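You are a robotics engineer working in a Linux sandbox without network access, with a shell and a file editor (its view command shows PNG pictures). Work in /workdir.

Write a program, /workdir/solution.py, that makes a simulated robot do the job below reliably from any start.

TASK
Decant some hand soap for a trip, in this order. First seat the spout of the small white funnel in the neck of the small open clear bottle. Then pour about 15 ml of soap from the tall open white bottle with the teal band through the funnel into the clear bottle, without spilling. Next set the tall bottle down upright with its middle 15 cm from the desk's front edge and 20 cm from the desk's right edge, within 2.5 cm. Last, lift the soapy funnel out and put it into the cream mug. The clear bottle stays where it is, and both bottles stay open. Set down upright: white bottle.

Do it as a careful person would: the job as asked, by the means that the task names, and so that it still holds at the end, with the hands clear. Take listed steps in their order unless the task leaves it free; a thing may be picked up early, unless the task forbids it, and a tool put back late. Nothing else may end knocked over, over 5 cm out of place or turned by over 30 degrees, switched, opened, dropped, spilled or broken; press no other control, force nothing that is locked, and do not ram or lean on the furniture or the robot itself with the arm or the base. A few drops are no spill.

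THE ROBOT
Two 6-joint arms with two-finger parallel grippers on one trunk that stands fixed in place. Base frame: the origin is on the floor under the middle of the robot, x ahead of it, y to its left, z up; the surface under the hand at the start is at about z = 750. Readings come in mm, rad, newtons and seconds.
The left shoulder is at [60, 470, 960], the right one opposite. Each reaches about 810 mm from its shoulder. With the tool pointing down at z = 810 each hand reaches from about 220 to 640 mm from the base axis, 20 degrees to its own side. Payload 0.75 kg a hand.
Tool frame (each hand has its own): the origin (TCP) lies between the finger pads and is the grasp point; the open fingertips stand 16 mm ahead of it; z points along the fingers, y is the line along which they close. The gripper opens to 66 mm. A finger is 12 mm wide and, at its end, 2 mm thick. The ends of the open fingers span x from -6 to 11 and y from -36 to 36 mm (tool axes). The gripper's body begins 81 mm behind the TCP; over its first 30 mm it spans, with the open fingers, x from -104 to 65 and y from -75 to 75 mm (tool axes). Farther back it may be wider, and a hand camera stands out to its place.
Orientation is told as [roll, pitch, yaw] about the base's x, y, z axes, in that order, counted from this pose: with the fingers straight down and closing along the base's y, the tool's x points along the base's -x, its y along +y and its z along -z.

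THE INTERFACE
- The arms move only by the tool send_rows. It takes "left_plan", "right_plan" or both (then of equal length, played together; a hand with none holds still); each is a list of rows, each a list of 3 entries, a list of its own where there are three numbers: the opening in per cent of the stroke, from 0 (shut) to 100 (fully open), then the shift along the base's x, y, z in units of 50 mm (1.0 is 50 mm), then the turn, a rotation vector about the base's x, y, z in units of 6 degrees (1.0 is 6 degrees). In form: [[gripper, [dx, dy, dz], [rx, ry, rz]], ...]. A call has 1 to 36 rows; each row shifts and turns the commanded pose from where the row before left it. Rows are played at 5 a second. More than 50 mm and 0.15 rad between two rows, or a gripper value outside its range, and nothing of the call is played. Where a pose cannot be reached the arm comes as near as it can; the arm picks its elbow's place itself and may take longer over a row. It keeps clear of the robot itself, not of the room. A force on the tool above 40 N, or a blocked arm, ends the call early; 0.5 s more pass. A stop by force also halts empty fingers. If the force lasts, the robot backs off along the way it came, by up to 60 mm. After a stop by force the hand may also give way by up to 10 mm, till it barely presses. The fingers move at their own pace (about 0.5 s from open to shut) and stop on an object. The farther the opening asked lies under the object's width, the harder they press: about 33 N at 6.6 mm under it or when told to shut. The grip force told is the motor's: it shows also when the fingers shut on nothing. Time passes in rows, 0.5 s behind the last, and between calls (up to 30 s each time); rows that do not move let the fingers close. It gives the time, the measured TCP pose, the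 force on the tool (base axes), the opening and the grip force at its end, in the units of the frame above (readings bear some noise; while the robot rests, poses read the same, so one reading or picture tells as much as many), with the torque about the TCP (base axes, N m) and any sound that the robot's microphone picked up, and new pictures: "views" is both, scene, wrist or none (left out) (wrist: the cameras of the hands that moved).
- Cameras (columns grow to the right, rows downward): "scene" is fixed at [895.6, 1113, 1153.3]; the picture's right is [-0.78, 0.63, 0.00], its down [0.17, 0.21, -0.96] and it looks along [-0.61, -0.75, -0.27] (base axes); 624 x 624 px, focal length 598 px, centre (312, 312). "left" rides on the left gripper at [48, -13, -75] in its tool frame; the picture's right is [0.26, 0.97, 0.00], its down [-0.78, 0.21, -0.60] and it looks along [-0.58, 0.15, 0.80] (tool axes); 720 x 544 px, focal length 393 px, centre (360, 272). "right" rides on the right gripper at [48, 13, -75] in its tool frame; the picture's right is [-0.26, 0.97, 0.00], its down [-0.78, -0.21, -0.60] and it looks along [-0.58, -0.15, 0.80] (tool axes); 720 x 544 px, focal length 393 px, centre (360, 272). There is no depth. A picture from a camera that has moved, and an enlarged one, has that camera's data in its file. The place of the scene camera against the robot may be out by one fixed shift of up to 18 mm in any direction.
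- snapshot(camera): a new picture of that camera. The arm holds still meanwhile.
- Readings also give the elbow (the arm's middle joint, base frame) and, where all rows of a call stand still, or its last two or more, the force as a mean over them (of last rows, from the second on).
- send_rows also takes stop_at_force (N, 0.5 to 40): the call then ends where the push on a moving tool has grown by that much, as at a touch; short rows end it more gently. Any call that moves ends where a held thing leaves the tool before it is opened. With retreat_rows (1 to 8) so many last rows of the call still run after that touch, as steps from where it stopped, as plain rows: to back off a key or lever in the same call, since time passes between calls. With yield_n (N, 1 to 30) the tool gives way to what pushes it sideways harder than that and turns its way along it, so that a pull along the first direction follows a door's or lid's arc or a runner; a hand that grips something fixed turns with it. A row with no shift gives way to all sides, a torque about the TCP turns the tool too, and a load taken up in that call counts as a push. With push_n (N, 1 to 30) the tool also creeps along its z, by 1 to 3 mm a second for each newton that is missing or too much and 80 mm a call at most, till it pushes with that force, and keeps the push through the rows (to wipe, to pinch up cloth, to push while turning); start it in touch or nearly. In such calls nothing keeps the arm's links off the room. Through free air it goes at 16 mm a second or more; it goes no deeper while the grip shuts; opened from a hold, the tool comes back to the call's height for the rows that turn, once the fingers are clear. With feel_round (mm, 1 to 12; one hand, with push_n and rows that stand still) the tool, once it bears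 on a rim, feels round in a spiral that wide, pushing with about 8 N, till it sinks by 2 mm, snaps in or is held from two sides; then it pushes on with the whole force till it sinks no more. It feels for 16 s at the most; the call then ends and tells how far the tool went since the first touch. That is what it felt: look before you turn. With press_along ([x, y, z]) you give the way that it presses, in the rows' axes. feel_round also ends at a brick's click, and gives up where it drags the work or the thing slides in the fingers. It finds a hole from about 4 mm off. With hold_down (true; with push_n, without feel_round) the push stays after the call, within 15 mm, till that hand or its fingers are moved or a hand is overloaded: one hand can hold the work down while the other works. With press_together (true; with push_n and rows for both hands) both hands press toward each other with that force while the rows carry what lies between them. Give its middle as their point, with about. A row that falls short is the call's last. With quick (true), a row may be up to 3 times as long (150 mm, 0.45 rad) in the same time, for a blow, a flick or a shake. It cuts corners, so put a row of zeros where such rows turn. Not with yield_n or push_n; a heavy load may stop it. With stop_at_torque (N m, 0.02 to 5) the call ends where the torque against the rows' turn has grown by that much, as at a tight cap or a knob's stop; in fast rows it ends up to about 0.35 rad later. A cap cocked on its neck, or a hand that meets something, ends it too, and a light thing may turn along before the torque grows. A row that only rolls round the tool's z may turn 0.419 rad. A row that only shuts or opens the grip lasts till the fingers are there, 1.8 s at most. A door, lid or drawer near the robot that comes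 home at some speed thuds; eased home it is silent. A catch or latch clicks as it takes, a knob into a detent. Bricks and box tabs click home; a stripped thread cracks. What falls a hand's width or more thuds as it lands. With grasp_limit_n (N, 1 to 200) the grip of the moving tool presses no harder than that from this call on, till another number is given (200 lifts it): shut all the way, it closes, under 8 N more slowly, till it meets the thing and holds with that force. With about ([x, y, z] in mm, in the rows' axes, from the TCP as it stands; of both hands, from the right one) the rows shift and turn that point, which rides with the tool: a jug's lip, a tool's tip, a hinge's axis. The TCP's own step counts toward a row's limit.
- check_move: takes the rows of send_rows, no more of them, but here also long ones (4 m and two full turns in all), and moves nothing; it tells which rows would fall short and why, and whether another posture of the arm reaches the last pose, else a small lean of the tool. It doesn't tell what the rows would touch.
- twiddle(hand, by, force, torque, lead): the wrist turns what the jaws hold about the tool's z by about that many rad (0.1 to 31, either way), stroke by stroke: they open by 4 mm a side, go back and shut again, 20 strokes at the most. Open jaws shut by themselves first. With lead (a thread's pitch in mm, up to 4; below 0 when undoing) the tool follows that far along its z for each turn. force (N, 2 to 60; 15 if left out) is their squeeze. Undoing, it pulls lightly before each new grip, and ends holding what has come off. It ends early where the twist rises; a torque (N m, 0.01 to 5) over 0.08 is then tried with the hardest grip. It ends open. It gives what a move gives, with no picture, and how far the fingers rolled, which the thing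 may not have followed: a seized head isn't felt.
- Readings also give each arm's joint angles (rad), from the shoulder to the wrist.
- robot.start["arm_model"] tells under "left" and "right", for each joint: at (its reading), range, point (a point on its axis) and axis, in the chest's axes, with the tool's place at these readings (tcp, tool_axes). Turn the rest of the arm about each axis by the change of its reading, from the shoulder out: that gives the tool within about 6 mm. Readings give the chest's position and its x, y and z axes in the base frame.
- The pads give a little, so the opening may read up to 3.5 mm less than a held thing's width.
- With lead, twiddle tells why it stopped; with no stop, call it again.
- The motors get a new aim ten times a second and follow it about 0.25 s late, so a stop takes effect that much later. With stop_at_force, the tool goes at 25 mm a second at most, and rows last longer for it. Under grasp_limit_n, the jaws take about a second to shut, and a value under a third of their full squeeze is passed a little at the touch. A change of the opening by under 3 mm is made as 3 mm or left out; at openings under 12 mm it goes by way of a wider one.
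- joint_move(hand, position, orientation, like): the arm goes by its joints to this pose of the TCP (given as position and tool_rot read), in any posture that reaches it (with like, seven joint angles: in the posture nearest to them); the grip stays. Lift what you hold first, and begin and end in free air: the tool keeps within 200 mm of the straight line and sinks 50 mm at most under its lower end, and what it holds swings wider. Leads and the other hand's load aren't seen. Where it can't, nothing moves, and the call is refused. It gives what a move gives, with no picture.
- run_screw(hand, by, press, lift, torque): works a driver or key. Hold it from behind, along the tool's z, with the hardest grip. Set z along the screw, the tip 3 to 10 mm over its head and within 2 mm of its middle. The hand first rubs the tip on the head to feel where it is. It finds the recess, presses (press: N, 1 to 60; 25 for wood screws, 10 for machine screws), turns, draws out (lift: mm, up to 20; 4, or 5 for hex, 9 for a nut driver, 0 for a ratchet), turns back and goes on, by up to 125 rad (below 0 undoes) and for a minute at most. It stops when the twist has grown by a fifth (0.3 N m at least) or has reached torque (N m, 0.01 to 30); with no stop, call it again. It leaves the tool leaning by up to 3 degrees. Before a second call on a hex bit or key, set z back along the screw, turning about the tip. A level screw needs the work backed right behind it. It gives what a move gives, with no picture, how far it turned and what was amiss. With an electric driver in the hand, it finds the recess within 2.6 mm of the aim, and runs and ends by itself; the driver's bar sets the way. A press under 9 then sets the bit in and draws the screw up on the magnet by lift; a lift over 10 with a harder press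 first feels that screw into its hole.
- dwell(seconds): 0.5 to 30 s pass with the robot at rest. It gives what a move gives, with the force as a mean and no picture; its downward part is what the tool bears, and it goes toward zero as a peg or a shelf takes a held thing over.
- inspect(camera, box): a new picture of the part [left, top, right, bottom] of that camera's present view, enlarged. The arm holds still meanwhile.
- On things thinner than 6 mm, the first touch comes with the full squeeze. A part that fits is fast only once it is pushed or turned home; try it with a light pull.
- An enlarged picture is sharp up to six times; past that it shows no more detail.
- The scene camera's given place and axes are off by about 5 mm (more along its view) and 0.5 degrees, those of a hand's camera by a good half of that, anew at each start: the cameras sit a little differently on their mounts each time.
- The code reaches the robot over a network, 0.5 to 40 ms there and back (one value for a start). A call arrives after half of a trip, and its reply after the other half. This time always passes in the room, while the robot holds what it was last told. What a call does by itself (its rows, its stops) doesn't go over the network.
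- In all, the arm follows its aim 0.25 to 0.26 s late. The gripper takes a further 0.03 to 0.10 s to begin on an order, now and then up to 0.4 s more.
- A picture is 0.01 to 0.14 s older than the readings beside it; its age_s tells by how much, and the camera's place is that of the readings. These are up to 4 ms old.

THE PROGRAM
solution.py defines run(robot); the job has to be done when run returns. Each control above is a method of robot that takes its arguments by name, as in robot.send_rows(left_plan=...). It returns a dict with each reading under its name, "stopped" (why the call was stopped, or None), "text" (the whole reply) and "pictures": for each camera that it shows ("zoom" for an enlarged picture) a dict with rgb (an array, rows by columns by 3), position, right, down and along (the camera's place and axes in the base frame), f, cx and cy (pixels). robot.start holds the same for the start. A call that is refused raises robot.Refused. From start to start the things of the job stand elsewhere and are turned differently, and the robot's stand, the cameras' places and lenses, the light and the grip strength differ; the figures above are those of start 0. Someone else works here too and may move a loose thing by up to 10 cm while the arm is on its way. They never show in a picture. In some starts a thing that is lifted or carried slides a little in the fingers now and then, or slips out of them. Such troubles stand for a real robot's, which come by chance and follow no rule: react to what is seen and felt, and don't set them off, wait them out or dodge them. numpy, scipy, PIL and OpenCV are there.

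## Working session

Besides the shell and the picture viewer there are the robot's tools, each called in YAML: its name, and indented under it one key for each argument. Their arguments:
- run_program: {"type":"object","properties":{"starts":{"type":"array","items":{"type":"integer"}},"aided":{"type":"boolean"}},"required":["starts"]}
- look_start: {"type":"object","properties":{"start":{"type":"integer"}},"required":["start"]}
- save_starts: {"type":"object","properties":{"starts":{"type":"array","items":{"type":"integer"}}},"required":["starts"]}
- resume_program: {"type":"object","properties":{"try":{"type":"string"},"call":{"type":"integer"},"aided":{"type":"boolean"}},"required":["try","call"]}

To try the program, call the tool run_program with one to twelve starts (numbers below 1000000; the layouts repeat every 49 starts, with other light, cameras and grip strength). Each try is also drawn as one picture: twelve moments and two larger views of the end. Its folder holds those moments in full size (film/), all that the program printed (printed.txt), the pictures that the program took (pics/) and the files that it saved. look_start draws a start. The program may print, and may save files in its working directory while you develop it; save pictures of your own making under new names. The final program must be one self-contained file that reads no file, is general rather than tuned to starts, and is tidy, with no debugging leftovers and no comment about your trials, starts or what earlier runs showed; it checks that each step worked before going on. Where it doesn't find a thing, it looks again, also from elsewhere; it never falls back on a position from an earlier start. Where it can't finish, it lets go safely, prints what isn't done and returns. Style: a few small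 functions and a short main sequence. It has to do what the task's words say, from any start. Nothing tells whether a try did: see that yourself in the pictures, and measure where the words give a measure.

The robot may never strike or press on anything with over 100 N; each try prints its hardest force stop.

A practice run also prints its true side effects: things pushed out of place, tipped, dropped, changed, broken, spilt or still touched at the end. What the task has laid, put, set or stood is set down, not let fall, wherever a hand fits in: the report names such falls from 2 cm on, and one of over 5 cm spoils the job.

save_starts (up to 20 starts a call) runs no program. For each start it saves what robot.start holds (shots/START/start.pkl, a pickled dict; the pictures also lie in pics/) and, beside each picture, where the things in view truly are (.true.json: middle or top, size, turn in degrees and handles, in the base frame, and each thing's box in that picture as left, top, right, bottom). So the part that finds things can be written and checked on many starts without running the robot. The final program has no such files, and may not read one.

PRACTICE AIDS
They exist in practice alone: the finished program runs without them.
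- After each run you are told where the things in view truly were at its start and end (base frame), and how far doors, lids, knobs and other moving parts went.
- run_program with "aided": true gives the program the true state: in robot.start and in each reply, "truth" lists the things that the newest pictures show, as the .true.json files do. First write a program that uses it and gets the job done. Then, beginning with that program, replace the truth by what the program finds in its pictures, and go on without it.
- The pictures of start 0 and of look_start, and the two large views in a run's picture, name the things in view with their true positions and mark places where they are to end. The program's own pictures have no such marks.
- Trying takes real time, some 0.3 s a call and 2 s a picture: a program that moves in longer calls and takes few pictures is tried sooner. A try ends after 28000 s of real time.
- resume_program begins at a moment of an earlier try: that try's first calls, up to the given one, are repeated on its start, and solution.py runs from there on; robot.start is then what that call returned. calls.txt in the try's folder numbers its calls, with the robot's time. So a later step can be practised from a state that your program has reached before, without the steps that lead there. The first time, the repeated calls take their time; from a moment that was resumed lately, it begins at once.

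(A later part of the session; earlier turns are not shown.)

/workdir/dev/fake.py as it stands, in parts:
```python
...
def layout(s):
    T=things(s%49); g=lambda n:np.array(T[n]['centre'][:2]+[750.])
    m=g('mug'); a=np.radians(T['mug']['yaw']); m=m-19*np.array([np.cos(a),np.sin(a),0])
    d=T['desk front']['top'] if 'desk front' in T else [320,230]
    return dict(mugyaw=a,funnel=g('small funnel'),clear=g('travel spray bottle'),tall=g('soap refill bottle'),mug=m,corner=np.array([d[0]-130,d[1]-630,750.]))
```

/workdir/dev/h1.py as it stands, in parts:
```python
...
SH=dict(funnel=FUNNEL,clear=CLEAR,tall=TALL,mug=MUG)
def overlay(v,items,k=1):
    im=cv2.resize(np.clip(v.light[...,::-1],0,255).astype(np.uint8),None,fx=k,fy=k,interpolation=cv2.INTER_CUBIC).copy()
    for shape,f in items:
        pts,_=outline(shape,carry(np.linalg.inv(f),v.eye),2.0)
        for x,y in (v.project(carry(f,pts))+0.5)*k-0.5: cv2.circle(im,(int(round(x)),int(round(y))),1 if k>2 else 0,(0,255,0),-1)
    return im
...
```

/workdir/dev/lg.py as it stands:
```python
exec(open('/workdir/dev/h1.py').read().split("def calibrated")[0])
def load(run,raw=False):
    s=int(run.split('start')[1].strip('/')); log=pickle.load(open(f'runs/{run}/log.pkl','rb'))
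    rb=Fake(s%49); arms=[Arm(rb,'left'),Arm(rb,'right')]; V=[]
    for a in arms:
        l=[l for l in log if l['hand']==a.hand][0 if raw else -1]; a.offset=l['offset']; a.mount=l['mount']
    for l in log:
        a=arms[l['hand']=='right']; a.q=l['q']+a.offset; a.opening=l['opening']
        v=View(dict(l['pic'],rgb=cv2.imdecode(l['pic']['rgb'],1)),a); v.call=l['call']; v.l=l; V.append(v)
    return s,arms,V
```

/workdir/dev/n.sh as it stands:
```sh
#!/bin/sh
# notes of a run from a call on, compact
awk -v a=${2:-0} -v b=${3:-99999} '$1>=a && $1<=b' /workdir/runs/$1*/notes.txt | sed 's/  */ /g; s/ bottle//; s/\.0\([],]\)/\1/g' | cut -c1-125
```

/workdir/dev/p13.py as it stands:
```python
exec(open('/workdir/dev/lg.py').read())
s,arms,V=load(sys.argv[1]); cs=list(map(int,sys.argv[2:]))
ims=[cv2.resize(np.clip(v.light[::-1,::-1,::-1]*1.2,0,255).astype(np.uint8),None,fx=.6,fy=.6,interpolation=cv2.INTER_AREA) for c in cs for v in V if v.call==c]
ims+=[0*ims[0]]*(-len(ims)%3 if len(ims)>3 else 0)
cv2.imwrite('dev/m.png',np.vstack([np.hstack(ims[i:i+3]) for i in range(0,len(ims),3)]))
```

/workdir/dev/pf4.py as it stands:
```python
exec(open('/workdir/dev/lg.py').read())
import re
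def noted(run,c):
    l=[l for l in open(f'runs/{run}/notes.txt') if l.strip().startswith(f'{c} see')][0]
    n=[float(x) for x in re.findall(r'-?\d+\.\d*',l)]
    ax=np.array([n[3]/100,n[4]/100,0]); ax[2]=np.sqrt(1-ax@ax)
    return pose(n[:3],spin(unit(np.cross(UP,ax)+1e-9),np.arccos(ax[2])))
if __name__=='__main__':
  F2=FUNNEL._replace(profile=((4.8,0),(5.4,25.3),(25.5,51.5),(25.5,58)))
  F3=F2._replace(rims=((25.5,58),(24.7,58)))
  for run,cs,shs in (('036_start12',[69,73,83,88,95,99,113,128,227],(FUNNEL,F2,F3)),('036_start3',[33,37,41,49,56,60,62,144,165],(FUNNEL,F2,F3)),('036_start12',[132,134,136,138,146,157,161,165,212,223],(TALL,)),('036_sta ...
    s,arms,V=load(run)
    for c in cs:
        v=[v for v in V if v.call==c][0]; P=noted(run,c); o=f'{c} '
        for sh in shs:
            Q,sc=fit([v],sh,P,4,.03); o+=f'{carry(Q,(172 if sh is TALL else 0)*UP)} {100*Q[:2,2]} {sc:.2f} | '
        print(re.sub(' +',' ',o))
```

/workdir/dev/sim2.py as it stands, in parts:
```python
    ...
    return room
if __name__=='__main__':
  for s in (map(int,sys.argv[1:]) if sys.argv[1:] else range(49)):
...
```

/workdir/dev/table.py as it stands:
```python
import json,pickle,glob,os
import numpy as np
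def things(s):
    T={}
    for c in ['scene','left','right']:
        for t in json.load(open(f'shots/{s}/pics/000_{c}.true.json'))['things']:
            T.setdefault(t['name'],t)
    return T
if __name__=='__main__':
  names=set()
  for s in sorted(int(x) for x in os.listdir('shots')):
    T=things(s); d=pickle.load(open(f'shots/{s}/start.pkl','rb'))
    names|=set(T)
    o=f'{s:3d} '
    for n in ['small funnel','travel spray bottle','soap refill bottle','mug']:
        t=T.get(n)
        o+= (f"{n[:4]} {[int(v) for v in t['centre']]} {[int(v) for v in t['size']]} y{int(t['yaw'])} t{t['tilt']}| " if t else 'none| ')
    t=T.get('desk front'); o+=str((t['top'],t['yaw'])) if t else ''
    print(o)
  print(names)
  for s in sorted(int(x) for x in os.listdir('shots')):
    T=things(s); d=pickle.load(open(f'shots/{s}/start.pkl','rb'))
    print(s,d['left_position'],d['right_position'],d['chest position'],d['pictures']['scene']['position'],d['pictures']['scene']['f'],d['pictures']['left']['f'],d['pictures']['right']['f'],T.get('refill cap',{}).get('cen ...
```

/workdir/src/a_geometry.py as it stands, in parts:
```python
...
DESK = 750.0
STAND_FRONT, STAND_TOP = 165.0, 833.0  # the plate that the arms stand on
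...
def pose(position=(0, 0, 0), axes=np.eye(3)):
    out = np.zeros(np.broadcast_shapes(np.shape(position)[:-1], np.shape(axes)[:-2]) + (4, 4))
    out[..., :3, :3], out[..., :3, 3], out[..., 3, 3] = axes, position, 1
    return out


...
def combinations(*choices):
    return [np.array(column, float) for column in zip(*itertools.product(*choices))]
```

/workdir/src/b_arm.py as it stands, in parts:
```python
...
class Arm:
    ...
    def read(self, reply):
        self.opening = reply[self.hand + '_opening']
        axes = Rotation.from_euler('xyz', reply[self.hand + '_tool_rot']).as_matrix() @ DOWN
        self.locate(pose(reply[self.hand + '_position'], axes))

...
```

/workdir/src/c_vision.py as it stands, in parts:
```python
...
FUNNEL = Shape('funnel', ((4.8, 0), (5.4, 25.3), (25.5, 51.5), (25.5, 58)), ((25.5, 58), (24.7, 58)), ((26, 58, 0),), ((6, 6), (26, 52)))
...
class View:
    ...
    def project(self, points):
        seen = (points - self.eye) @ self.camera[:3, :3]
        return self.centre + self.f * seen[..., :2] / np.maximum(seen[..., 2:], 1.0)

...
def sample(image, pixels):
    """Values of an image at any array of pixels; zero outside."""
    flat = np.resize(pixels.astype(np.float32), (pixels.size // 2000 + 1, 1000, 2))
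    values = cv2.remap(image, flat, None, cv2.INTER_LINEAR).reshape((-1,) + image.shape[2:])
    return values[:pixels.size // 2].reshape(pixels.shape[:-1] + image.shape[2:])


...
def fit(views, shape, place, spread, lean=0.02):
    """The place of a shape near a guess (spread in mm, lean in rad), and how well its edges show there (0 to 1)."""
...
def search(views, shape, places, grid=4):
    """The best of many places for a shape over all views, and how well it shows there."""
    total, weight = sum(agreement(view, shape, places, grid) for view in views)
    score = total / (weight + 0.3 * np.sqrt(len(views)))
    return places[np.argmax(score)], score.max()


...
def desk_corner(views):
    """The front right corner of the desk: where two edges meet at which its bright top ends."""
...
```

```bash
cd /workdir; grep -h "mug floor" runs/044*/notes.txt; sh dev/n.sh 044_start5 34 260 | grep -v "true \(clear\|tall\|mug\)" | awk '!($2=="true" && NR%3)' | head -90
```

```text
 35 mug floor 0.25
266 mug floor 0.64
 35 mug floor 0.23
228 mug floor 0.61
 35 mug floor 0.18
275 mug floor 0.65
 35 mug floor 0.19
 34 see left mug [258. 284.8 754.9] ax[ 1.3 -1.6] 0.53
 35 mug floor 0.19
 36 funnel grip left -90.00 45.00 25.00
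 39 see left funnel [348.9 78.6 750.1] ax[-1.4 1. ] 0.58
 41 see left funnel [359.3 64.2 782.2] ax[-1.6 1.8] 0.08
 41 TROUBLE seat_funnel the funnel is not where it was
 72 search tall [ 372. -144. 750.] ax[0. 0.] 0.23
 72 search mug [260. 284. 750.] ax[0. 0.] 0.33
 72 search funnel [ 652. -188. 802.] ax[0. 0.] 0.14
 72 search funnel [365.6 177.6 754.6] ax[-66. -66.] z0.36 0.24
 72 search clear [444. 0. 750.] ax[0. 0.] 0.24
 72 funnel grip left 0.00 45.00 16.65
 75 see left funnel [360.6 179.3 758.3] ax[-62.1 -69.8] z0.36 0.55
 77 see left funnel [360.7 179.8 759. ] ax[-61.9 -70. ] z0.36 0.55
 79 see left funnel [360.7 180.2 758.5] ax[-61.8 -70. ] z0.36 0.53
 81 see left funnel [360.3 180.4 758.1] ax[-61.9 -70. ] z0.36 0.49
 84 see left funnel [360.8 180.5 758.2] ax[-61.9 -70. ] z0.36 0.54
 87 true funnel [346, 164, 765] 69
 87 shut 50.60 [41.7 -0.1 48. ] ax[-70.6 0. ] z-0.71
 89 see left funnel [361.6 179. 794.5] ax[-61.7 -68.8] z0.38 0.69
 91 see left funnel [439.5 0.7 863.6] ax[0.8 0.4] 0.62
 92 true funnel [448, 4, 873] 1
 93 viewpoint right 0.00 28.00 252.00 19.00 27.61
 97 true funnel [449, 4, 874] 1
 97 see right funnel [442.8 -8. 830.1] ax[ 1. -0.5] 0.21
 97 viewpoint right 100.00 33.00 210.00 19.00 11.99
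 99 true funnel [449, 4, 875] 1
101 see right funnel [439.5 14.7 837.5] ax[1.1 2.4] 0.63
101 neck [435.1 10.2 743.6] ax[ 0.9 -0.6] 0.25 [-3.6 22.8 6.6]
101 miss [3. 5.9] 15.95 0
103 see right funnel [437.1 13.4 828.2] ax[1.9 0.9] 0.57
103 miss [0.7 4.6] 6.58 0
105 see right funnel [435.9 9.5 825.1] ax[1.7 1.2] 0.57
105 miss [-0.5 0.6] 3.47 0
107 see right funnel [435.8 8. 820. ] ax[1.9 1.5] 0.56
107 miss [ 0.1 -1.7] -1.63 10.47
109 see right funnel [435.2 7.6 827.6] ax[1.5 1.9] 0.58
109 miss [-1.2 -1.2] 6.03 0
111 see right funnel [437.1 6.4 827.4] ax[1. 2.6] 0.58
111 miss [ 0.7 -2.4] 5.79 0
113 see right funnel [436.3 7.8 824.7] ax[1.4 1.9] 0.58
113 miss [-0.1 -1.2] 3.16 0
115 see right funnel [434.8 11.3 820.9] ax[2.5 0.5] 0.54
115 miss [-1. 1.7] -0.64 0
117 see right funnel [436.5 10.8 827.8] ax[1.9 1.6] 0.57
117 miss [0. 2.] 6.19 0
119 see right funnel [437.7 8.1 827.2] ax[1.2 2.6] 0.59
119 miss [ 1.3 -0.7] 5.58 0
121 see right funnel [436.6 9.5 824.1] ax[1.8 1.7] 0.57
121 miss [0.4 0.5] 2.47 0
123 see right funnel [435.7 10.3 819.9] ax[2.3 1. ] 0.55
123 miss [0. 0.6] -1.70 9.47
125 see right funnel [436. 9.9 825.9] ax[1.9 1.6] 0.57
125 miss [-0.5 1.1] 4.30 0
127 see right funnel [437.5 7.8 827.8] ax[1.1 2.8] 0.58
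127 miss [ 1. -1.] 6.25 0
129 see right funnel [436.3 9.5 821.9] ax[1.7 1.2] 0.57
129 miss [0.4 0.1] 0.33 0
131 see right funnel [435.9 9.3 819.8] ax[1.9 1.3] 0.55
131 miss [ 0.2 -0.4] -1.82 7.33
133 see right funnel [435.2 8.5 820.7] ax[2.1 1.5] 0.55
133 miss [-0.5 -1.2] -0.90 0
135 see right funnel [435.8 9.7 826.4] ax[1.9 2. ] 0.58
135 miss [-0.7 0.9] 4.85 0
137 see right funnel [437.3 8.9 824.8] ax[1.6 2.1] 0.56
137 miss [ 1. -0.] 3.20 0
139 see right funnel [436.5 8.3 824.5] ax[1.8 2.4] 0.57
139 miss [ 0.2 -0.7] 2.95 0
141 see right funnel [436.4 9.5 819.9] ax[2.2 2.2] 0.55
141 miss [ 0.6 -0.2] -1.71 9.95
143 see right funnel [436.5 7.8 827.6] ax[1.5 3.3] 0.57
143 miss [ 0.1 -1. ] 5.98 0
145 see right funnel [435.1 10. 822.3] ax[2.3 2. ] 0.57
145 miss [-0.8 0.6] 0.72 0
147 see right funnel [436.9 8.7 829.3] ax[1.4 3.3] 0.58
147 miss [ 0.5 -0.1] 7.68 0
149 see right funnel [437.2 7.8 826. ] ax[1.2 3.4] 0.58
150 true funnel [446, -2, 887] 1
151 see left funnel [433.2 5.5 870.4] ax[-5.7 3.8] 0.18
151 TROUBLE seat_funnel the funnel is not where it was
152 true funnel [449, -2, 938] 0
155 true funnel [449, -2, 941] 1
158 true funnel [284, 106, 1009] 58
164 true funnel [311, 260, 1046] 62
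170 true funnel [238, 411, 1058] 43
181 search tall [ 372. -144. 750.] ax[0. 0.] 0.24
181 search mug [260. 284. 750.] ax[0. 0.] 0.23
181 search clear [444. 0. 750.] ax[0. 0.] 0.19
183 true funnel [241, 411, 1051] 47
188 true funnel [444, 293, 1035] 30
```

```bash
cd /workdir; for r in 0 5 21 35; do grep -E "calibration|corner|search|neck" runs/044_start$r/notes.txt | head -7 | sed 's/  */ /g' | cut -c1-130; done; sh dev/n.sh 044_start5 188 300 | grep -v "true \(clear\|tall\|mug\)" | head -50;  python3 dev/p13.py 044_start5 96 97 100 101 149 151
```

```text
 30 calibration 8.38 [ 0.7 -0.1 -0. -2. 0.8 0.9] [ 0.5 -0.1 -0. -1.8 1.7 2.3]
 30 corner [ 234. -404. 750.] 1.15
 30 search tall bottle [ 488. -140. 750.] ax[0. 0.] 0.42
 30 search mug [340. 172. 750.] ax[0. 0.] 0.40
 30 search funnel [436. 28. 750.] ax[0. 0.] 0.45
 30 search clear bottle [544. -60. 750.] ax[0. 0.] 0.29
 64 neck [539.3 -57.1 750.4] ax[-0.1 -0. ] 0.44 [ 2.1 0.7 -2. ]
 30 calibration 2.47 [-0.7 -0.2 -0.1 2.6 0.8 3.4] [-0.9 -0. -0. 5.2 0.5 -3. ]
 30 corner [ 210. -404. 750.] 0.51
 30 search tall bottle [ 368. -156. 750.] ax[0. 0.] 0.32
 30 search mug [260. 284. 750.] ax[0. 0.] 0.31
 30 search funnel [352. 80. 750.] ax[0. 0.] 0.39
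 30 search clear bottle [444. 0. 750.] ax[0. 0.] 0.27
 72 search tall bottle [ 372. -144. 750.] ax[0. 0.] 0.23
 30 calibration 14.85 [ 0.2 0. 0. -0.7 1.5 -0.9] [-0.1 0.1 0.1 0.4 2.5 -3.3]
 30 corner [ 232. -452. 750.] 1.22
 30 search tall bottle [ 468. -216. 750.] ax[0. 0.] 0.61
 30 search mug [272. 220. 750.] ax[0. 0.] 0.40
 30 search funnel [472. 52. 750.] ax[0. 0.] 0.48
 30 search clear bottle [ 572. -136. 750.] ax[0. 0.] 0.35
 65 neck [ 571.6 -136.6 752.3] ax[-0.4 2.3] 0.45 [-1.3 2.2 1. ]
 30 calibration 1.11 [-0.6 -0. -0.1 1.5 0.3 -0.1] [ 1.3 0.1 -0. -3.5 -2.9 2.5]
 30 corner [ 170. -350. 750.] 0.65
 30 search tall bottle [ 432. -100. 750.] ax[0. 0.] 0.39
 30 search mug [332. 336. 750.] ax[0. 0.] 0.33
 30 search funnel [388. 44. 750.] ax[0. 0.] 0.42
 30 search clear bottle [528. -48. 750.] ax[0. 0.] 0.30
 70 search tall bottle [ 432. -100. 750.] ax[0. 0.] 0.38
188 true funnel [444, 293, 1035] 30
190 true funnel [359, 259, 1049] 55
192 true funnel [443, 448, 1038] 45
194 true funnel [280, 407, 1053] 31
196 true funnel [279, 407, 1053] 31
198 true funnel [279, 406, 1053] 31
207 search clear [444. 8. 750.] ax[0. 0.] 0.19
209 true funnel [242, 410, 1051] 34
210 true funnel [252, 105, 997] 45
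212 true funnel [352, 130, 1018] 28
214 true funnel [374, 287, 1024] 20
216 true funnel [279, 269, 1034] 46
218 true funnel [376, 444, 1044] 37
220 STOPPED stopped in row 14 (left hand): the held thing left the tool; the commanded pose is now the measured one
220 true funnel [214, 302, 765] 69
220 TROUBLE seat_funnel stopped in row 14 (left hand): the held thing left the tool; the commanded pose is now the measured o
250 search tall [ 372. -144. 750.] ax[0. 0.] 0.25
250 search mug [260. 284. 750.] ax[0. 0.] 0.33
250 search funnel [ 652. -188. 802.] ax[0. 0.] 0.12
250 search funnel [357.6 -86. 754.6] ax[93.4 0. ] z0.36 0.20
276 search funnel [ 656. -260. 802.] ax[0. 0.] 0.12
276 search funnel [ 514.3 -387.2 754.6] ax[80.9 46.7] z0.36 0.18
```

View /workdir/dev/m.png

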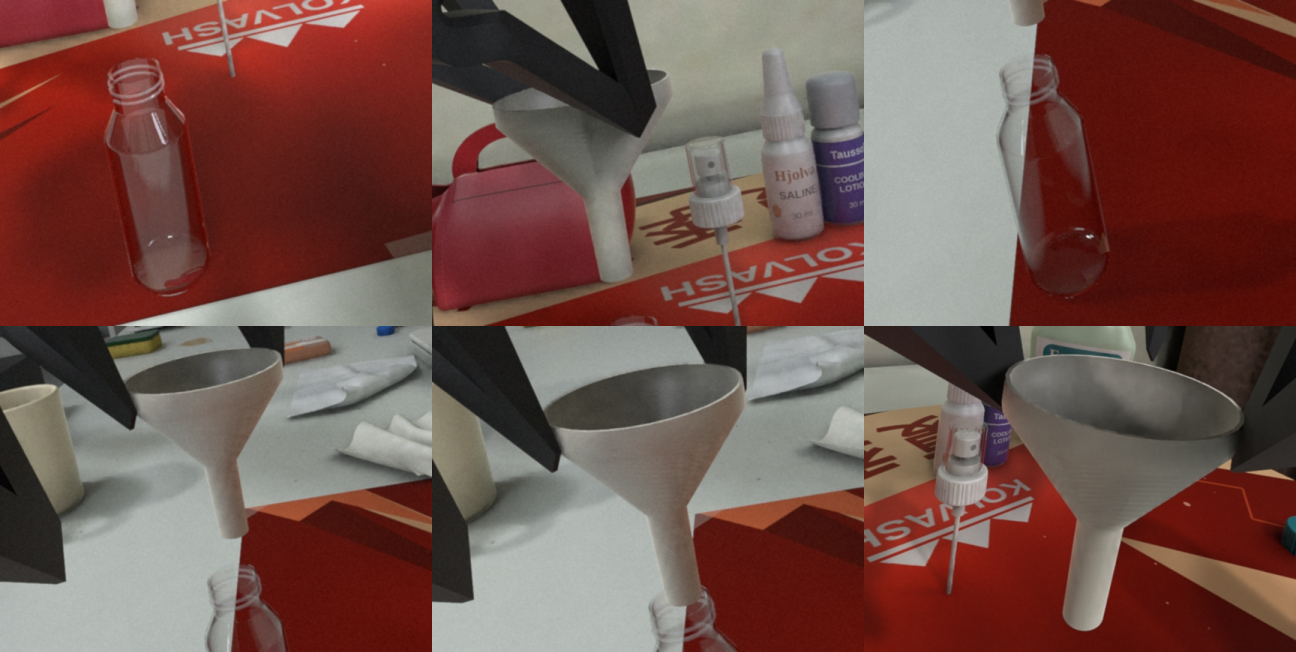

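```bash
cd /workdir; grep -h "calibration" runs/0[23]*/notes.txt | sed 's/  */ /g' | cut -c1-100; cat > dev/co.py <<'EOF'
exec(open('/workdir/dev/lg.py').read())
rows=[]
for run in sys.argv[1:]:
    s,arms,V=load(run); V=V[:12]; c=layout(s)['corner']
    grid = np.stack(np.broadcast_arrays(np.arange(40, 400, 2.0)[:, None], np.arange(-560, -200, 2.0), DESK), -1); row=[]
    for view in V:
        past = grid[..., 0] + (view.eye[0] - grid[..., 0]) * (STAND_TOP - DESK) / (view.eye[2] - DESK) > STAND_FRONT
        f=sample(view.free,view.project(grid))
        if (f*past).mean()>.15:
            im=np.clip(sample(view.light,view.project(grid))[...,::-1]*1.5,0,255).astype(np.uint8); im[~past,0]=120
            cv2.drawMarker(im,(int((c[1]+560)/2),int((c[0]-40)/2)),(0,255,0),cv2.MARKER_CROSS,12); row.append(im)
    rows.append(np.hstack((row+[0*im]*7)[:7])); print(run,c,desk_corner(V))
cv2.imwrite('dev/m.png',np.vstack(rows))
EOF
python3 dev/co.py 044_start0 044_start5 044_start21 044_start35 039_start3
```

```text
 26 calibration 1.50 [ 0.9 -0. -0. -2.9 0. -0.8] [ 0.5 -0. -0. -1.6 0.4 0.6]
 26 calibration 24.16 [ 0.3 0. 0.1 -0.7 1.4 -1. ] [-0.3 0.1 0.1 0.5 2.4 -3.2]
 26 calibration 2.00 [ 0. -0.2 -0.1 -0.6 -0.2 1.3] [ 1.5 -0. -0.1 -4.5 -0.6 2.5]
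 26 calibration 1.13 [ 1.1 0.2 0. -1.4 -2.5 1.1] [-1.2 0. -0.1 1.2 1.5 1.5]
 26 calibration 1.92 [ 0.2 -0.2 -0.1 -0.6 -0.1 1.3] [ 1.5 -0. -0.1 -4.4 -0.5 2.5]
 30 calibration 1.10 [ 0.9 -0.1 -0. -2.9 -0. -0.8] [ 0.6 -0. -0. -1.6 0.3 0.7]
 30 calibration 2.49 [ 0.5 -0.2 -0.2 -0.7 -0.2 1.6] [ 1.2 0. 0. -4.3 -0.5 2.3]
 30 calibration 1.74 [ 0.5 -0.2 -0.1 -0.7 0.1 1.7] [ 1.5 0. -0. -4.3 -0.6 2.4]
 30 calibration 1.45 [ 0.5 -0.2 -0.1 -0.7 -0.1 1.6] [ 1.4 -0.1 -0.1 -4.3 -0.6 2.3]
 30 calibration 1.45 [ 0.9 -0.1 -0.1 -2.8 -0. -0.9] [ 0.6 0. -0. -1.6 0.3 0.7]
 30 calibration 1.54 [ 0.7 -0.2 -0.2 -0.7 -0. 1.9] [ 1.5 -0. -0. -4.4 -0.6 2.5]
 30 calibration 1.19 [ 0.8 -0.1 -0.1 -2.8 0. -0.9] [ 0.6 0. 0. -1.5 0.2 0.6]
 30 calibration 1.82 [ 0.4 -0.2 -0.1 -0.7 -0. 1.7] [ 1.4 -0.1 -0.1 -4.3 -0.6 2.2]
 30 calibration 1.14 [ 1. -0. -0.1 -2.9 0.1 -0.6] [ 0.7 0. -0. -1.6 0.2 0.7]
 30 calibration 1.25 [ 0.3 -0.2 -0.1 -0.6 0. 1.7] [ 1.6 0. -0. -4.4 -0.7 2.4]
044_start0 [ 240. -400.  750.] (array([ 234., -404.,  750.]), np.float64(1.145588320361477))
044_start5 [ 140. -400.  750.] (array([ 210., -404.,  750.]), np.float64(0.5122836446231885))
044_start21 [ 240. -450.  750.] (array([ 232., -452.,  750.]), np.float64(1.2163540825622463))
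044_start35 [ 190. -350.  750.] (array([ 170., -350.,  750.]), np.float64(0.6465478229968948))
039_start3 [ 190. -350.  750.] (array([ 190., -352.,  750.]), np.float64(0.6747224747097225))
```

View /workdir/dev/m.png

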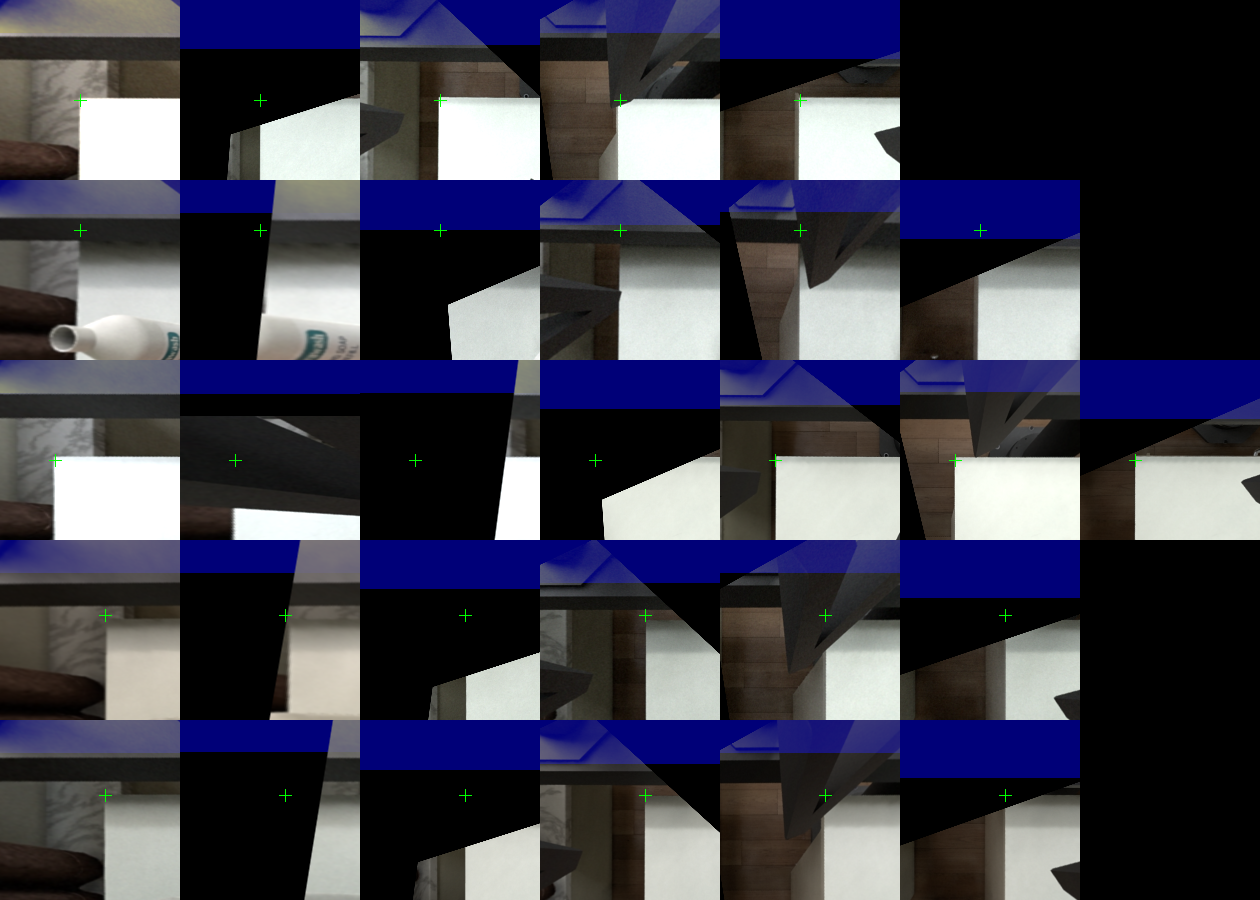

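```bash
cd /workdir; python3 - <<'EOF'
exec(open('/workdir/dev/lg.py').read())
s,arms,V=load('044_start5')
a=cv2.imread('shots/5/pics/000_scene.png'); a=cv2.resize(a[100:100+470,150:624],(600,544))
ims=[np.clip(a*1.8,0,255).astype(np.uint8)]
for i in (7,10,4):
    v=V[i]; print(v.eye); ims.append(cv2.resize(np.clip(v.light[::-1,::-1,::-1]*1.8,0,255).astype(np.uint8),(600,544)))
cv2.imwrite('dev/m.png',np.vstack([np.hstack(ims[:2]),np.hstack(ims[2:])]))
from table import things
import collections
print(collections.Counter(tuple(things(s).get('desk front',{}).get('top',[0,0])[:2]) for s in range(49)))
EOF
```

```text
Traceback (most recent call last):
  File "<stdin>", line 1, in <module>
  File "<string>", line 1, in <module>
  File "<string>", line 3, in <module>
ModuleNotFoundError: No module named 'fake'
```

View /workdir/dev/m.png

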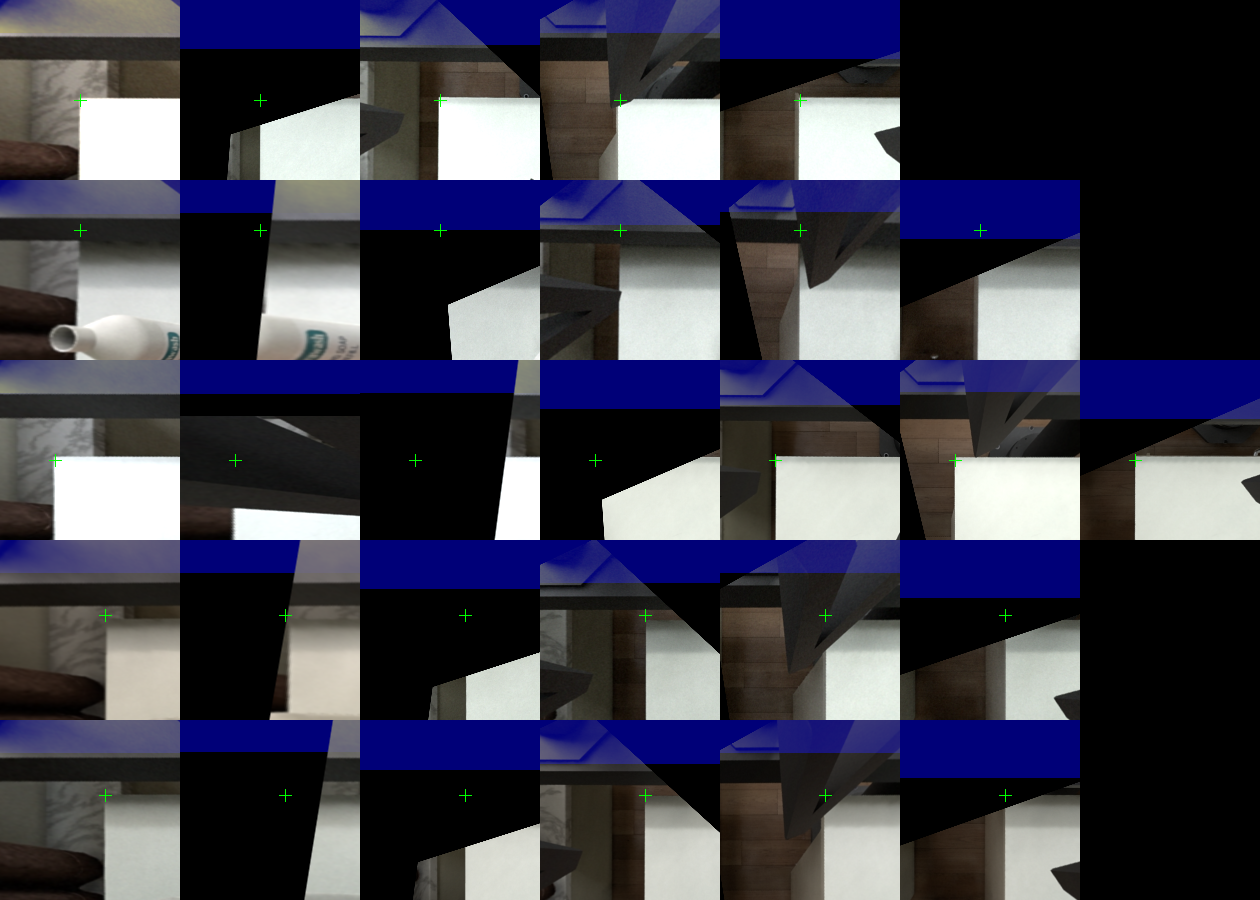

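```bash
cd /workdir; cat > dev/x5.py <<'EOF'
exec(open('/workdir/dev/lg.py').read())
s,arms,V=load('044_start5')
a=cv2.imread('shots/5/pics/000_scene.png'); a=cv2.resize(a[100:100+470,150:624],(600,544))
ims=[np.clip(a*1.8,0,255).astype(np.uint8)]
for i in (7,10,4):
    v=V[i]; print(v.eye); ims.append(cv2.resize(np.clip(v.light[::-1,::-1,::-1]*1.8,0,255).astype(np.uint8),(600,544)))
cv2.imwrite('dev/m.png',np.vstack([np.hstack(ims[:2]),np.hstack(ims[2:])]))
from table import things
import collections
print(collections.Counter(tuple(things(s).get('desk front',{}).get('top',[0,0])[:2]) for s in range(49)))
EOF
python3 dev/x5.py
```

```text
[ 383.9 -163.6 1138.5]
[ 404.4 -459.6 1157.8]
[ 399.9  466.8 1160.8]
Counter({(320.0, 280.0): 9, (370.0, 230.0): 8, (320.0, 230.0): 8, (320.0, 180.0): 7, (270.0, 280.0): 4, (270.0, 230.0): 4, (270.0, 180.0): 4, (370.0, 280.0): 2, (370.0, 180.0): 2, (0, 0): 1})
```

View /workdir/dev/m.png

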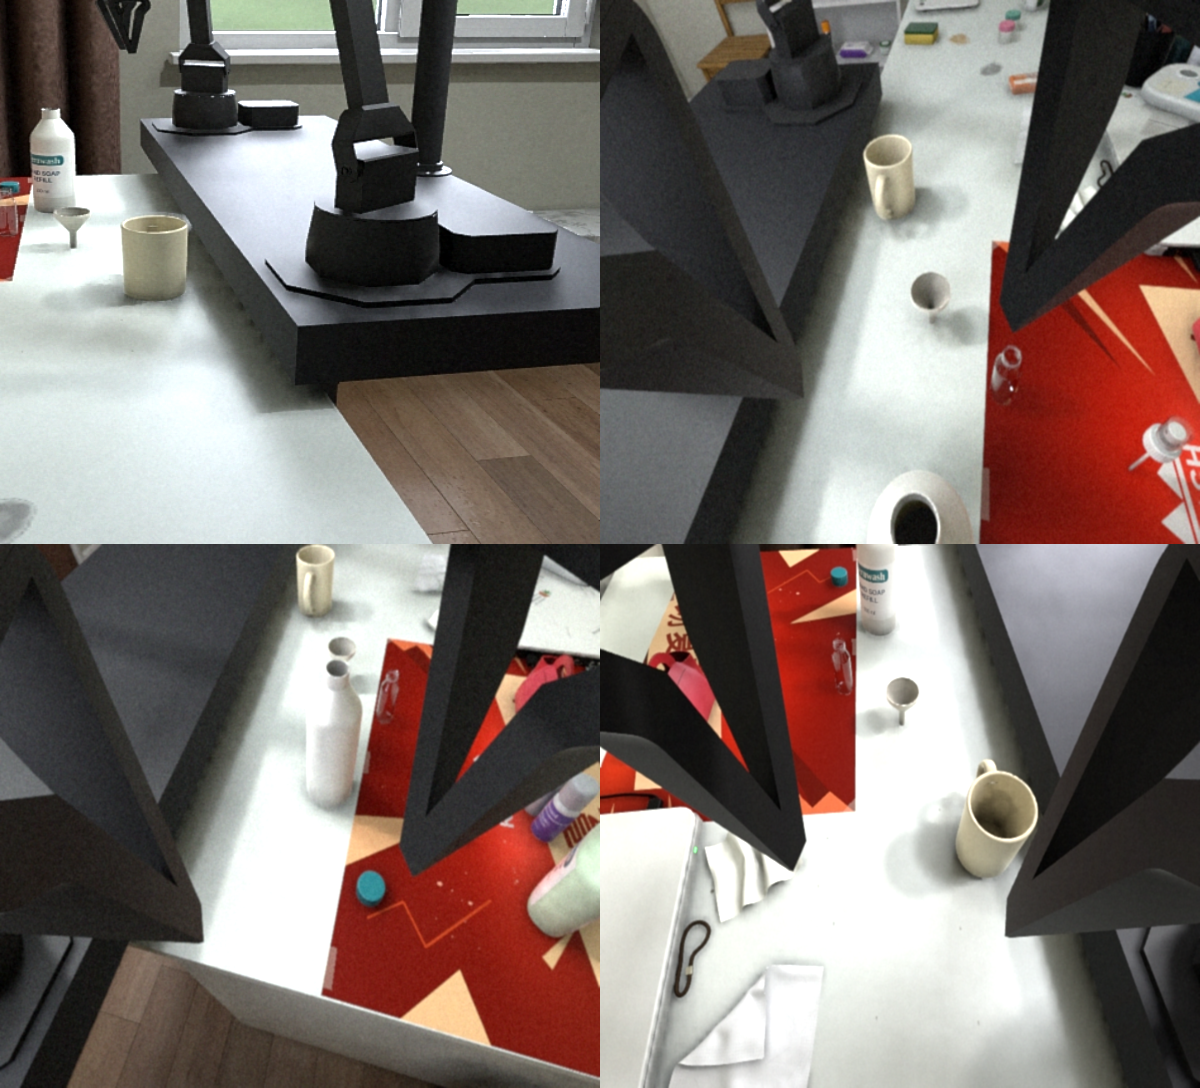

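```bash
cd /workdir; cat > dev/ce.py <<'EOF'
exec(open('/workdir/dev/lg.py').read())
RUNS='026_start12 026_start21 027_start20 039_start12 039_start3 044_start0 044_start5 044_start21 044_start35'.split()
def errs(s,V):
    L=layout(s); o=''
    for W in (V[:6],V[6:12]):
        for n in ('tall','funnel','mug'):
            x,y=combinations(range(-24,25,3),range(-24,25,3)); P,sc=search(W,SH[n],pose(L[n]+np.c_[x,y,0*x]))
            o+=f'{(P[:2,3]-L[n][:2]).round().astype(int)}{sc:.2f} '.replace('0.','.')
        o+='| '
    return o
if __name__=='__main__':
  for run in RUNS:
    s,arms,V=load(run); print(run,errs(s,V))
EOF
python3 dev/ce.py
```

```text
026_start12 [ 3 -6].43 [0 0].52 [0 0].45 | [0 0].60 [0 0].58 [ 0 -3].44 | 
026_start21 [ 15 -24].22 [  9 -15].22 [  3 -15].24 | [-6  0].60 [-6 -3].54 [-3 -6].42 | 
027_start20 [ 0 -3].39 [3 0].62 [3 0].38 | [-3 -3].43 [0 3].48 [3 3].42 | 
039_start12 [ 0 -3].48 [0 3].57 [0 0].43 | [0 0].65 [0 0].58 [-3 -3].43 | 
039_start3 [ 0 -3].48 [0 0].60 [0 0].44 | [ 0 -3].43 [0 0].28 [0 0].35 | 
044_start0 [ 0 -3].42 [-3  0].59 [-3  0].43 | [-3 -3].56 [-3 -3].45 [-3 -3].34 | 
044_start5 [-3 -9].37 [ 0 -3].52 [ 0 -3].39 | [ 0 -6].27 [0 0].27 [ 6 -9].38 | 
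044_start21 [-6 -3].50 [-6  0].66 [-6  0].43 | [-6  0].58 [-6 -3].56 [-6 -3].44 | 
044_start35 [ 3 -3].48 [3 0].56 [0 0].41 | [9 0].58 [9 0].45 [9 0].40 | 
```

```bash
cd /workdir; cat > dev/x6.py <<'EOF'
exec(open('/workdir/dev/pf4.py').read().split("if __name__")[0])
s,arms,V=load('044_start5'); by={v.call:v for v in V}
for c,g in ((97,[443,3.5,844]),(151,[436,7,870])):
    v=by[c]
    x,y,z=combinations(*[range(-18,19,2)]*3); t=time.time()
    P,sc=search([v],FUNNEL,pose(np.c_[x,y,z]+g),2); t=time.time()-t; Q,s2=fit([v],FUNNEL,P,3,.03); print(c,P[:3,3],sc,Q[:3,3],s2,t)
    for sp in (5,10): Q,s2=fit([v],FUNNEL,pose(g),sp,.02); print('  ',Q[:3,3],s2)
    if c==97: ims=[overlay(v,[(FUNNEL,fit([v],FUNNEL,P,3,.03)[0]),(FUNNEL,pose(g))])]
    else: ims+=[overlay(v,[(FUNNEL,fit([v],FUNNEL,P,3,.03)[0])])]
cv2.imwrite('dev/m.png',np.hstack(ims)[::-1,::-1])
EOF
python3 dev/x6.py
```

```text
97 [441.   19.5 848. ] 0.1571002698485625 [440.1  20.4 848.1] 0.4107476114989749 0.389545202255249
   [444.   -6.4 831.8] 0.1353100020572009
   [427.6  -6.  822.3] 0.18495073156841732
151 [442.  -5. 860.] 0.18458635019739753 [442.2  -6.9 860.1] 0.615519748432169 0.4264078140258789
   [437.6   9.3 864.9] 0.33430828311579014
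   [452.5  13.9 889.7] 0.12294371410082745
```

View /workdir/dev/m.png

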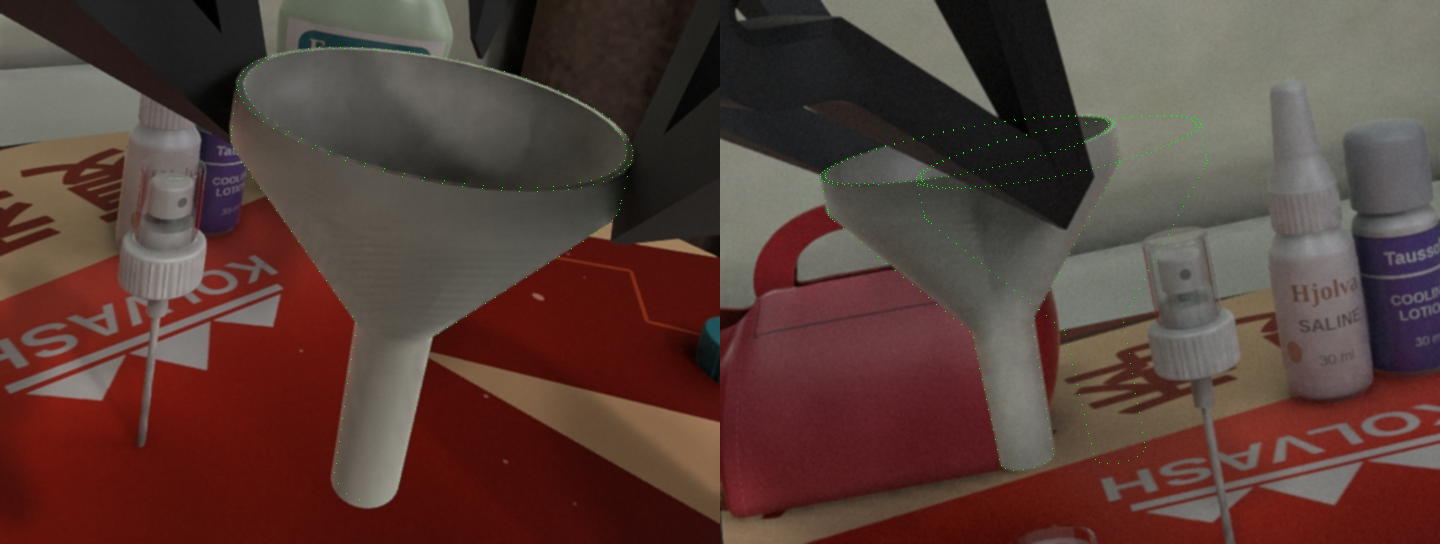

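```bash
cd /workdir; for r in 0 21 35; do echo == $r; sh dev/n.sh 044_start$r 36 | grep -E "dip|lip|neck|DONE|TROUBLE|plan|grip [lr]|tall grip|STOP" | awk '{if($2=="dip") printf "(%s %s %s) ",$4,$5,$6; else print}'; echo; sh dev/n.sh 044_start$r 36 | grep " see " | awk '{k=$3" "$4; a[k]=a[k]" "substr($NF,3)} END{for(k in a) print k":"a[k]}'; sh dev/n.sh 044_start$r 36 | grep -E " miss " | awk '{$1="";$2=""; printf "%s;", $0}' | sed 's/  */ /g'; echo; done
```

```text
== 0
 36 funnel grip left 20.00 60.00 22.19
 64 neck [539.3 -57.1 750.4] ax[-0.1 -0. ] 0.44 [ 2.1 0.7 -2. ]
117 DONE seat_funnel
118 tall grip 10.00 25.00
138 plan pour 90.00 20.96
149 lip [ 1.7 3.4 38.4] [-1.3 -1.3 3.2] 64.13 0.51
(63.95 0.00 0.00) (65.35 0.00 0.00) (66.69 0.00 0.00) (68.43 0.00 0.00) (69.64 0.00 0.00) (71.23 0.00 0.00) (72.95 0.00 0.00) (74.29 0.00 0.00) (75.76 0.00 0.00) (77.20 0.00 0.00) (78.66 0.00 0.00) (80.18 0.00 0.00) (81.44 5.16 5.16) (81.90 3.26 8.42) (81.73 3.12 11.55) (82.41 3.26 14.81) 199 DONE pour
216 DONE set_down
216 funnel grip left 60.00 65.00 25.00
238 plan mug -30.00 50.00 15.13 20.00
266 DONE stow_funnel

right clear: 46
left clear: 47 50
right mug: 43 46 42
left funnel: 57 57 57 60 70 67 73 57 59 62 59 63 63 58 70
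right funnel: 41 58 56 58 58 58 59 56 55 59 57 58 61 59 59 57 58 58 59 56 58 59 59 58 54 45 42 42
right tall: 63 69 66 70 71 58 59 58 59 60 58 58 56 56 52 55 54 52 54 56 54 54 54 60 64
left mug: 44
 [ 4.8 -2.1] 16.48 0; [3.9 0.1] 8.23 0; [-0.3 -1.2] 2.77 0; [-0.9 -1. ] 1.84 0; [-1. -0.9] 1.30 0; [-1.6 1.3] 0.39 0; [1.2 0.7] 5.39 0; [ 1.4 -0.9] 6.87 0; [0.7 0.8] 4.08 0; [-1. -0.4] 3.34 0; [-0.9 0.2] 2.37 0; [-1.1 -1.4] -0.43 9.37; [-1.1 0.2] -0.01 0; [-0.7 0.7] 4.14 0; [1.8 0.7] 4.58 0; [-1.1 -0.3] 4.17 0; [-1.1 0.4] 3.35 0; [-0.8 0.8] 3.04 0; [ 1.2 -1.2] 5.74 0; [-0.6 -0.1] 3.73 0; [-0.5 0. ] -3.91 10.73; [-1.2 -0.1] -12.31 0; [-1.2 -0.1] -19.11 0;
== 21
 36 funnel grip right 50.00 30.00 17.05
 65 neck [ 571.6 -136.6 752.3] ax[-0.4 2.3] 0.45 [-1.3 2.2 1. ]
 86 DONE seat_funnel
 87 tall grip 10.00 25.00
104 plan pour 90.00 23.52
115 lip [ 1.1 3.8 46.1] [-0.7 -1.6 -4.5] 63.52 0.65
118 lip [ 0.6 2.7 40.5] [-0.2 -0.5 1.1] 63.42 0.61
(63.73 0.00 0.00) (65.33 0.00 0.00) (66.62 0.00 0.00) (67.87 0.00 0.00) (69.56 0.00 0.00) (70.74 0.00 0.00) (72.54 0.00 0.00) (73.84 0.00 0.00) (75.54 0.00 0.00) (76.56 0.00 0.00) (78.09 0.00 0.00) (80.05 0.00 0.00) (81.61 2.58 2.58) (81.96 3.26 5.84) (81.99 3.12 8.97) (82.21 2.85 11.82) (82.58 3.12 14.95) 171 DONE pour
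185 DONE set_down
185 funnel grip right 80.00 30.00 17.01
202 plan mug 70.00 50.00 21.14 16.36
228 DONE stow_funnel

left clear: 43 44 53
left funnel: 55 49 43 42 42 43 42 42 58 61 63 57 53 50
right funnel: 68 66 63 60 60 64 62 69 66 63 63 62 69
right tall: 31 64 66 66 69 49 53 54 55 55 56 55 55 55 55 56 54 52 44 53 53 54 51 54 54 56
left mug: 46 40 40 43
 [0.4 0.4] 18.82 0; [ 0.1 -1. ] 9.69 0; [ 0.9 -0.8] 5.45 0; [ 0.1 -0.4] 3.68 0; [-0.3 -0.8] -4.98 10.68; [-1.4 -1.3] -14.83 0; [-2.1 -0.9] -21.16 0;
== 35
 36 funnel grip left -80.00 50.00 18.18
 39 TROUBLE seat_funnel the funnel is not where it was
 70 funnel grip left 0.00 90.00 13.17
101 neck [533.5 -43.4 751.8] ax[0.3 0.1] 0.43 [1.1 3.4 0.8]
128 DONE seat_funnel
129 tall grip 10.00 25.00
148 plan pour 90.00 19.93
159 lip [-11. 6. 36.7] [11.5 -3.8 4.2] 64.01 0.42
162 lip [-1.4 3.4 39.5] [ 1.8 -1.2 1.4] 64.12 0.47
(64.58 0.00 0.00) (65.83 0.00 0.00) (67.16 0.00 0.00) (68.67 0.00 0.00) (70.47 0.00 0.00) (71.52 0.00 0.00) (73.03 0.00 0.00) (74.73 0.00 0.00) (76.16 0.00 0.00) (77.48 0.00 0.00) (79.07 0.00 0.00) (80.38 0.00 0.00) (82.15 3.53 3.53) (82.61 2.31 5.84) (83.08 2.72 8.56) (83.03 4.76 13.32) (82.75 2.17 15.49) 215 DONE pour
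229 DONE set_down
229 funnel grip left 30.00 50.00 24.15
245 plan mug -40.00 30.00 21.76 20.00
275 DONE stow_funnel

right clear: 44
left clear: 43 44
right mug: 49 48 42
left funnel: 13 67 60 61 64 67 72 73 61 59 57 58 56 52 53 65
right funnel: 41 59 63 64 64 64 63 63 62 63 65 59 47 43 42
right tall: 55 68 62 70 70 49 44 55 56 56 56 56 55 56 54 54 55 57 57 57 53 54 50 51 43 61
left mug: 48
 [ 6.5 -5.4] 21.99 0; [2.3 0.5] 12.03 0; [ 1.6 -0.2] 8.24 0; [ 1.1 -0.4] 5.23 0; [-0.8 -0.5] 2.65 0; [1.5 1. ] 2.59 0; [0.1 0.3] 2.53 0; [-1.6 0.7] -7.59 9.53; [-0.4 0.3] -13.34 0; [0.8 0.2] -19.29 0;
```

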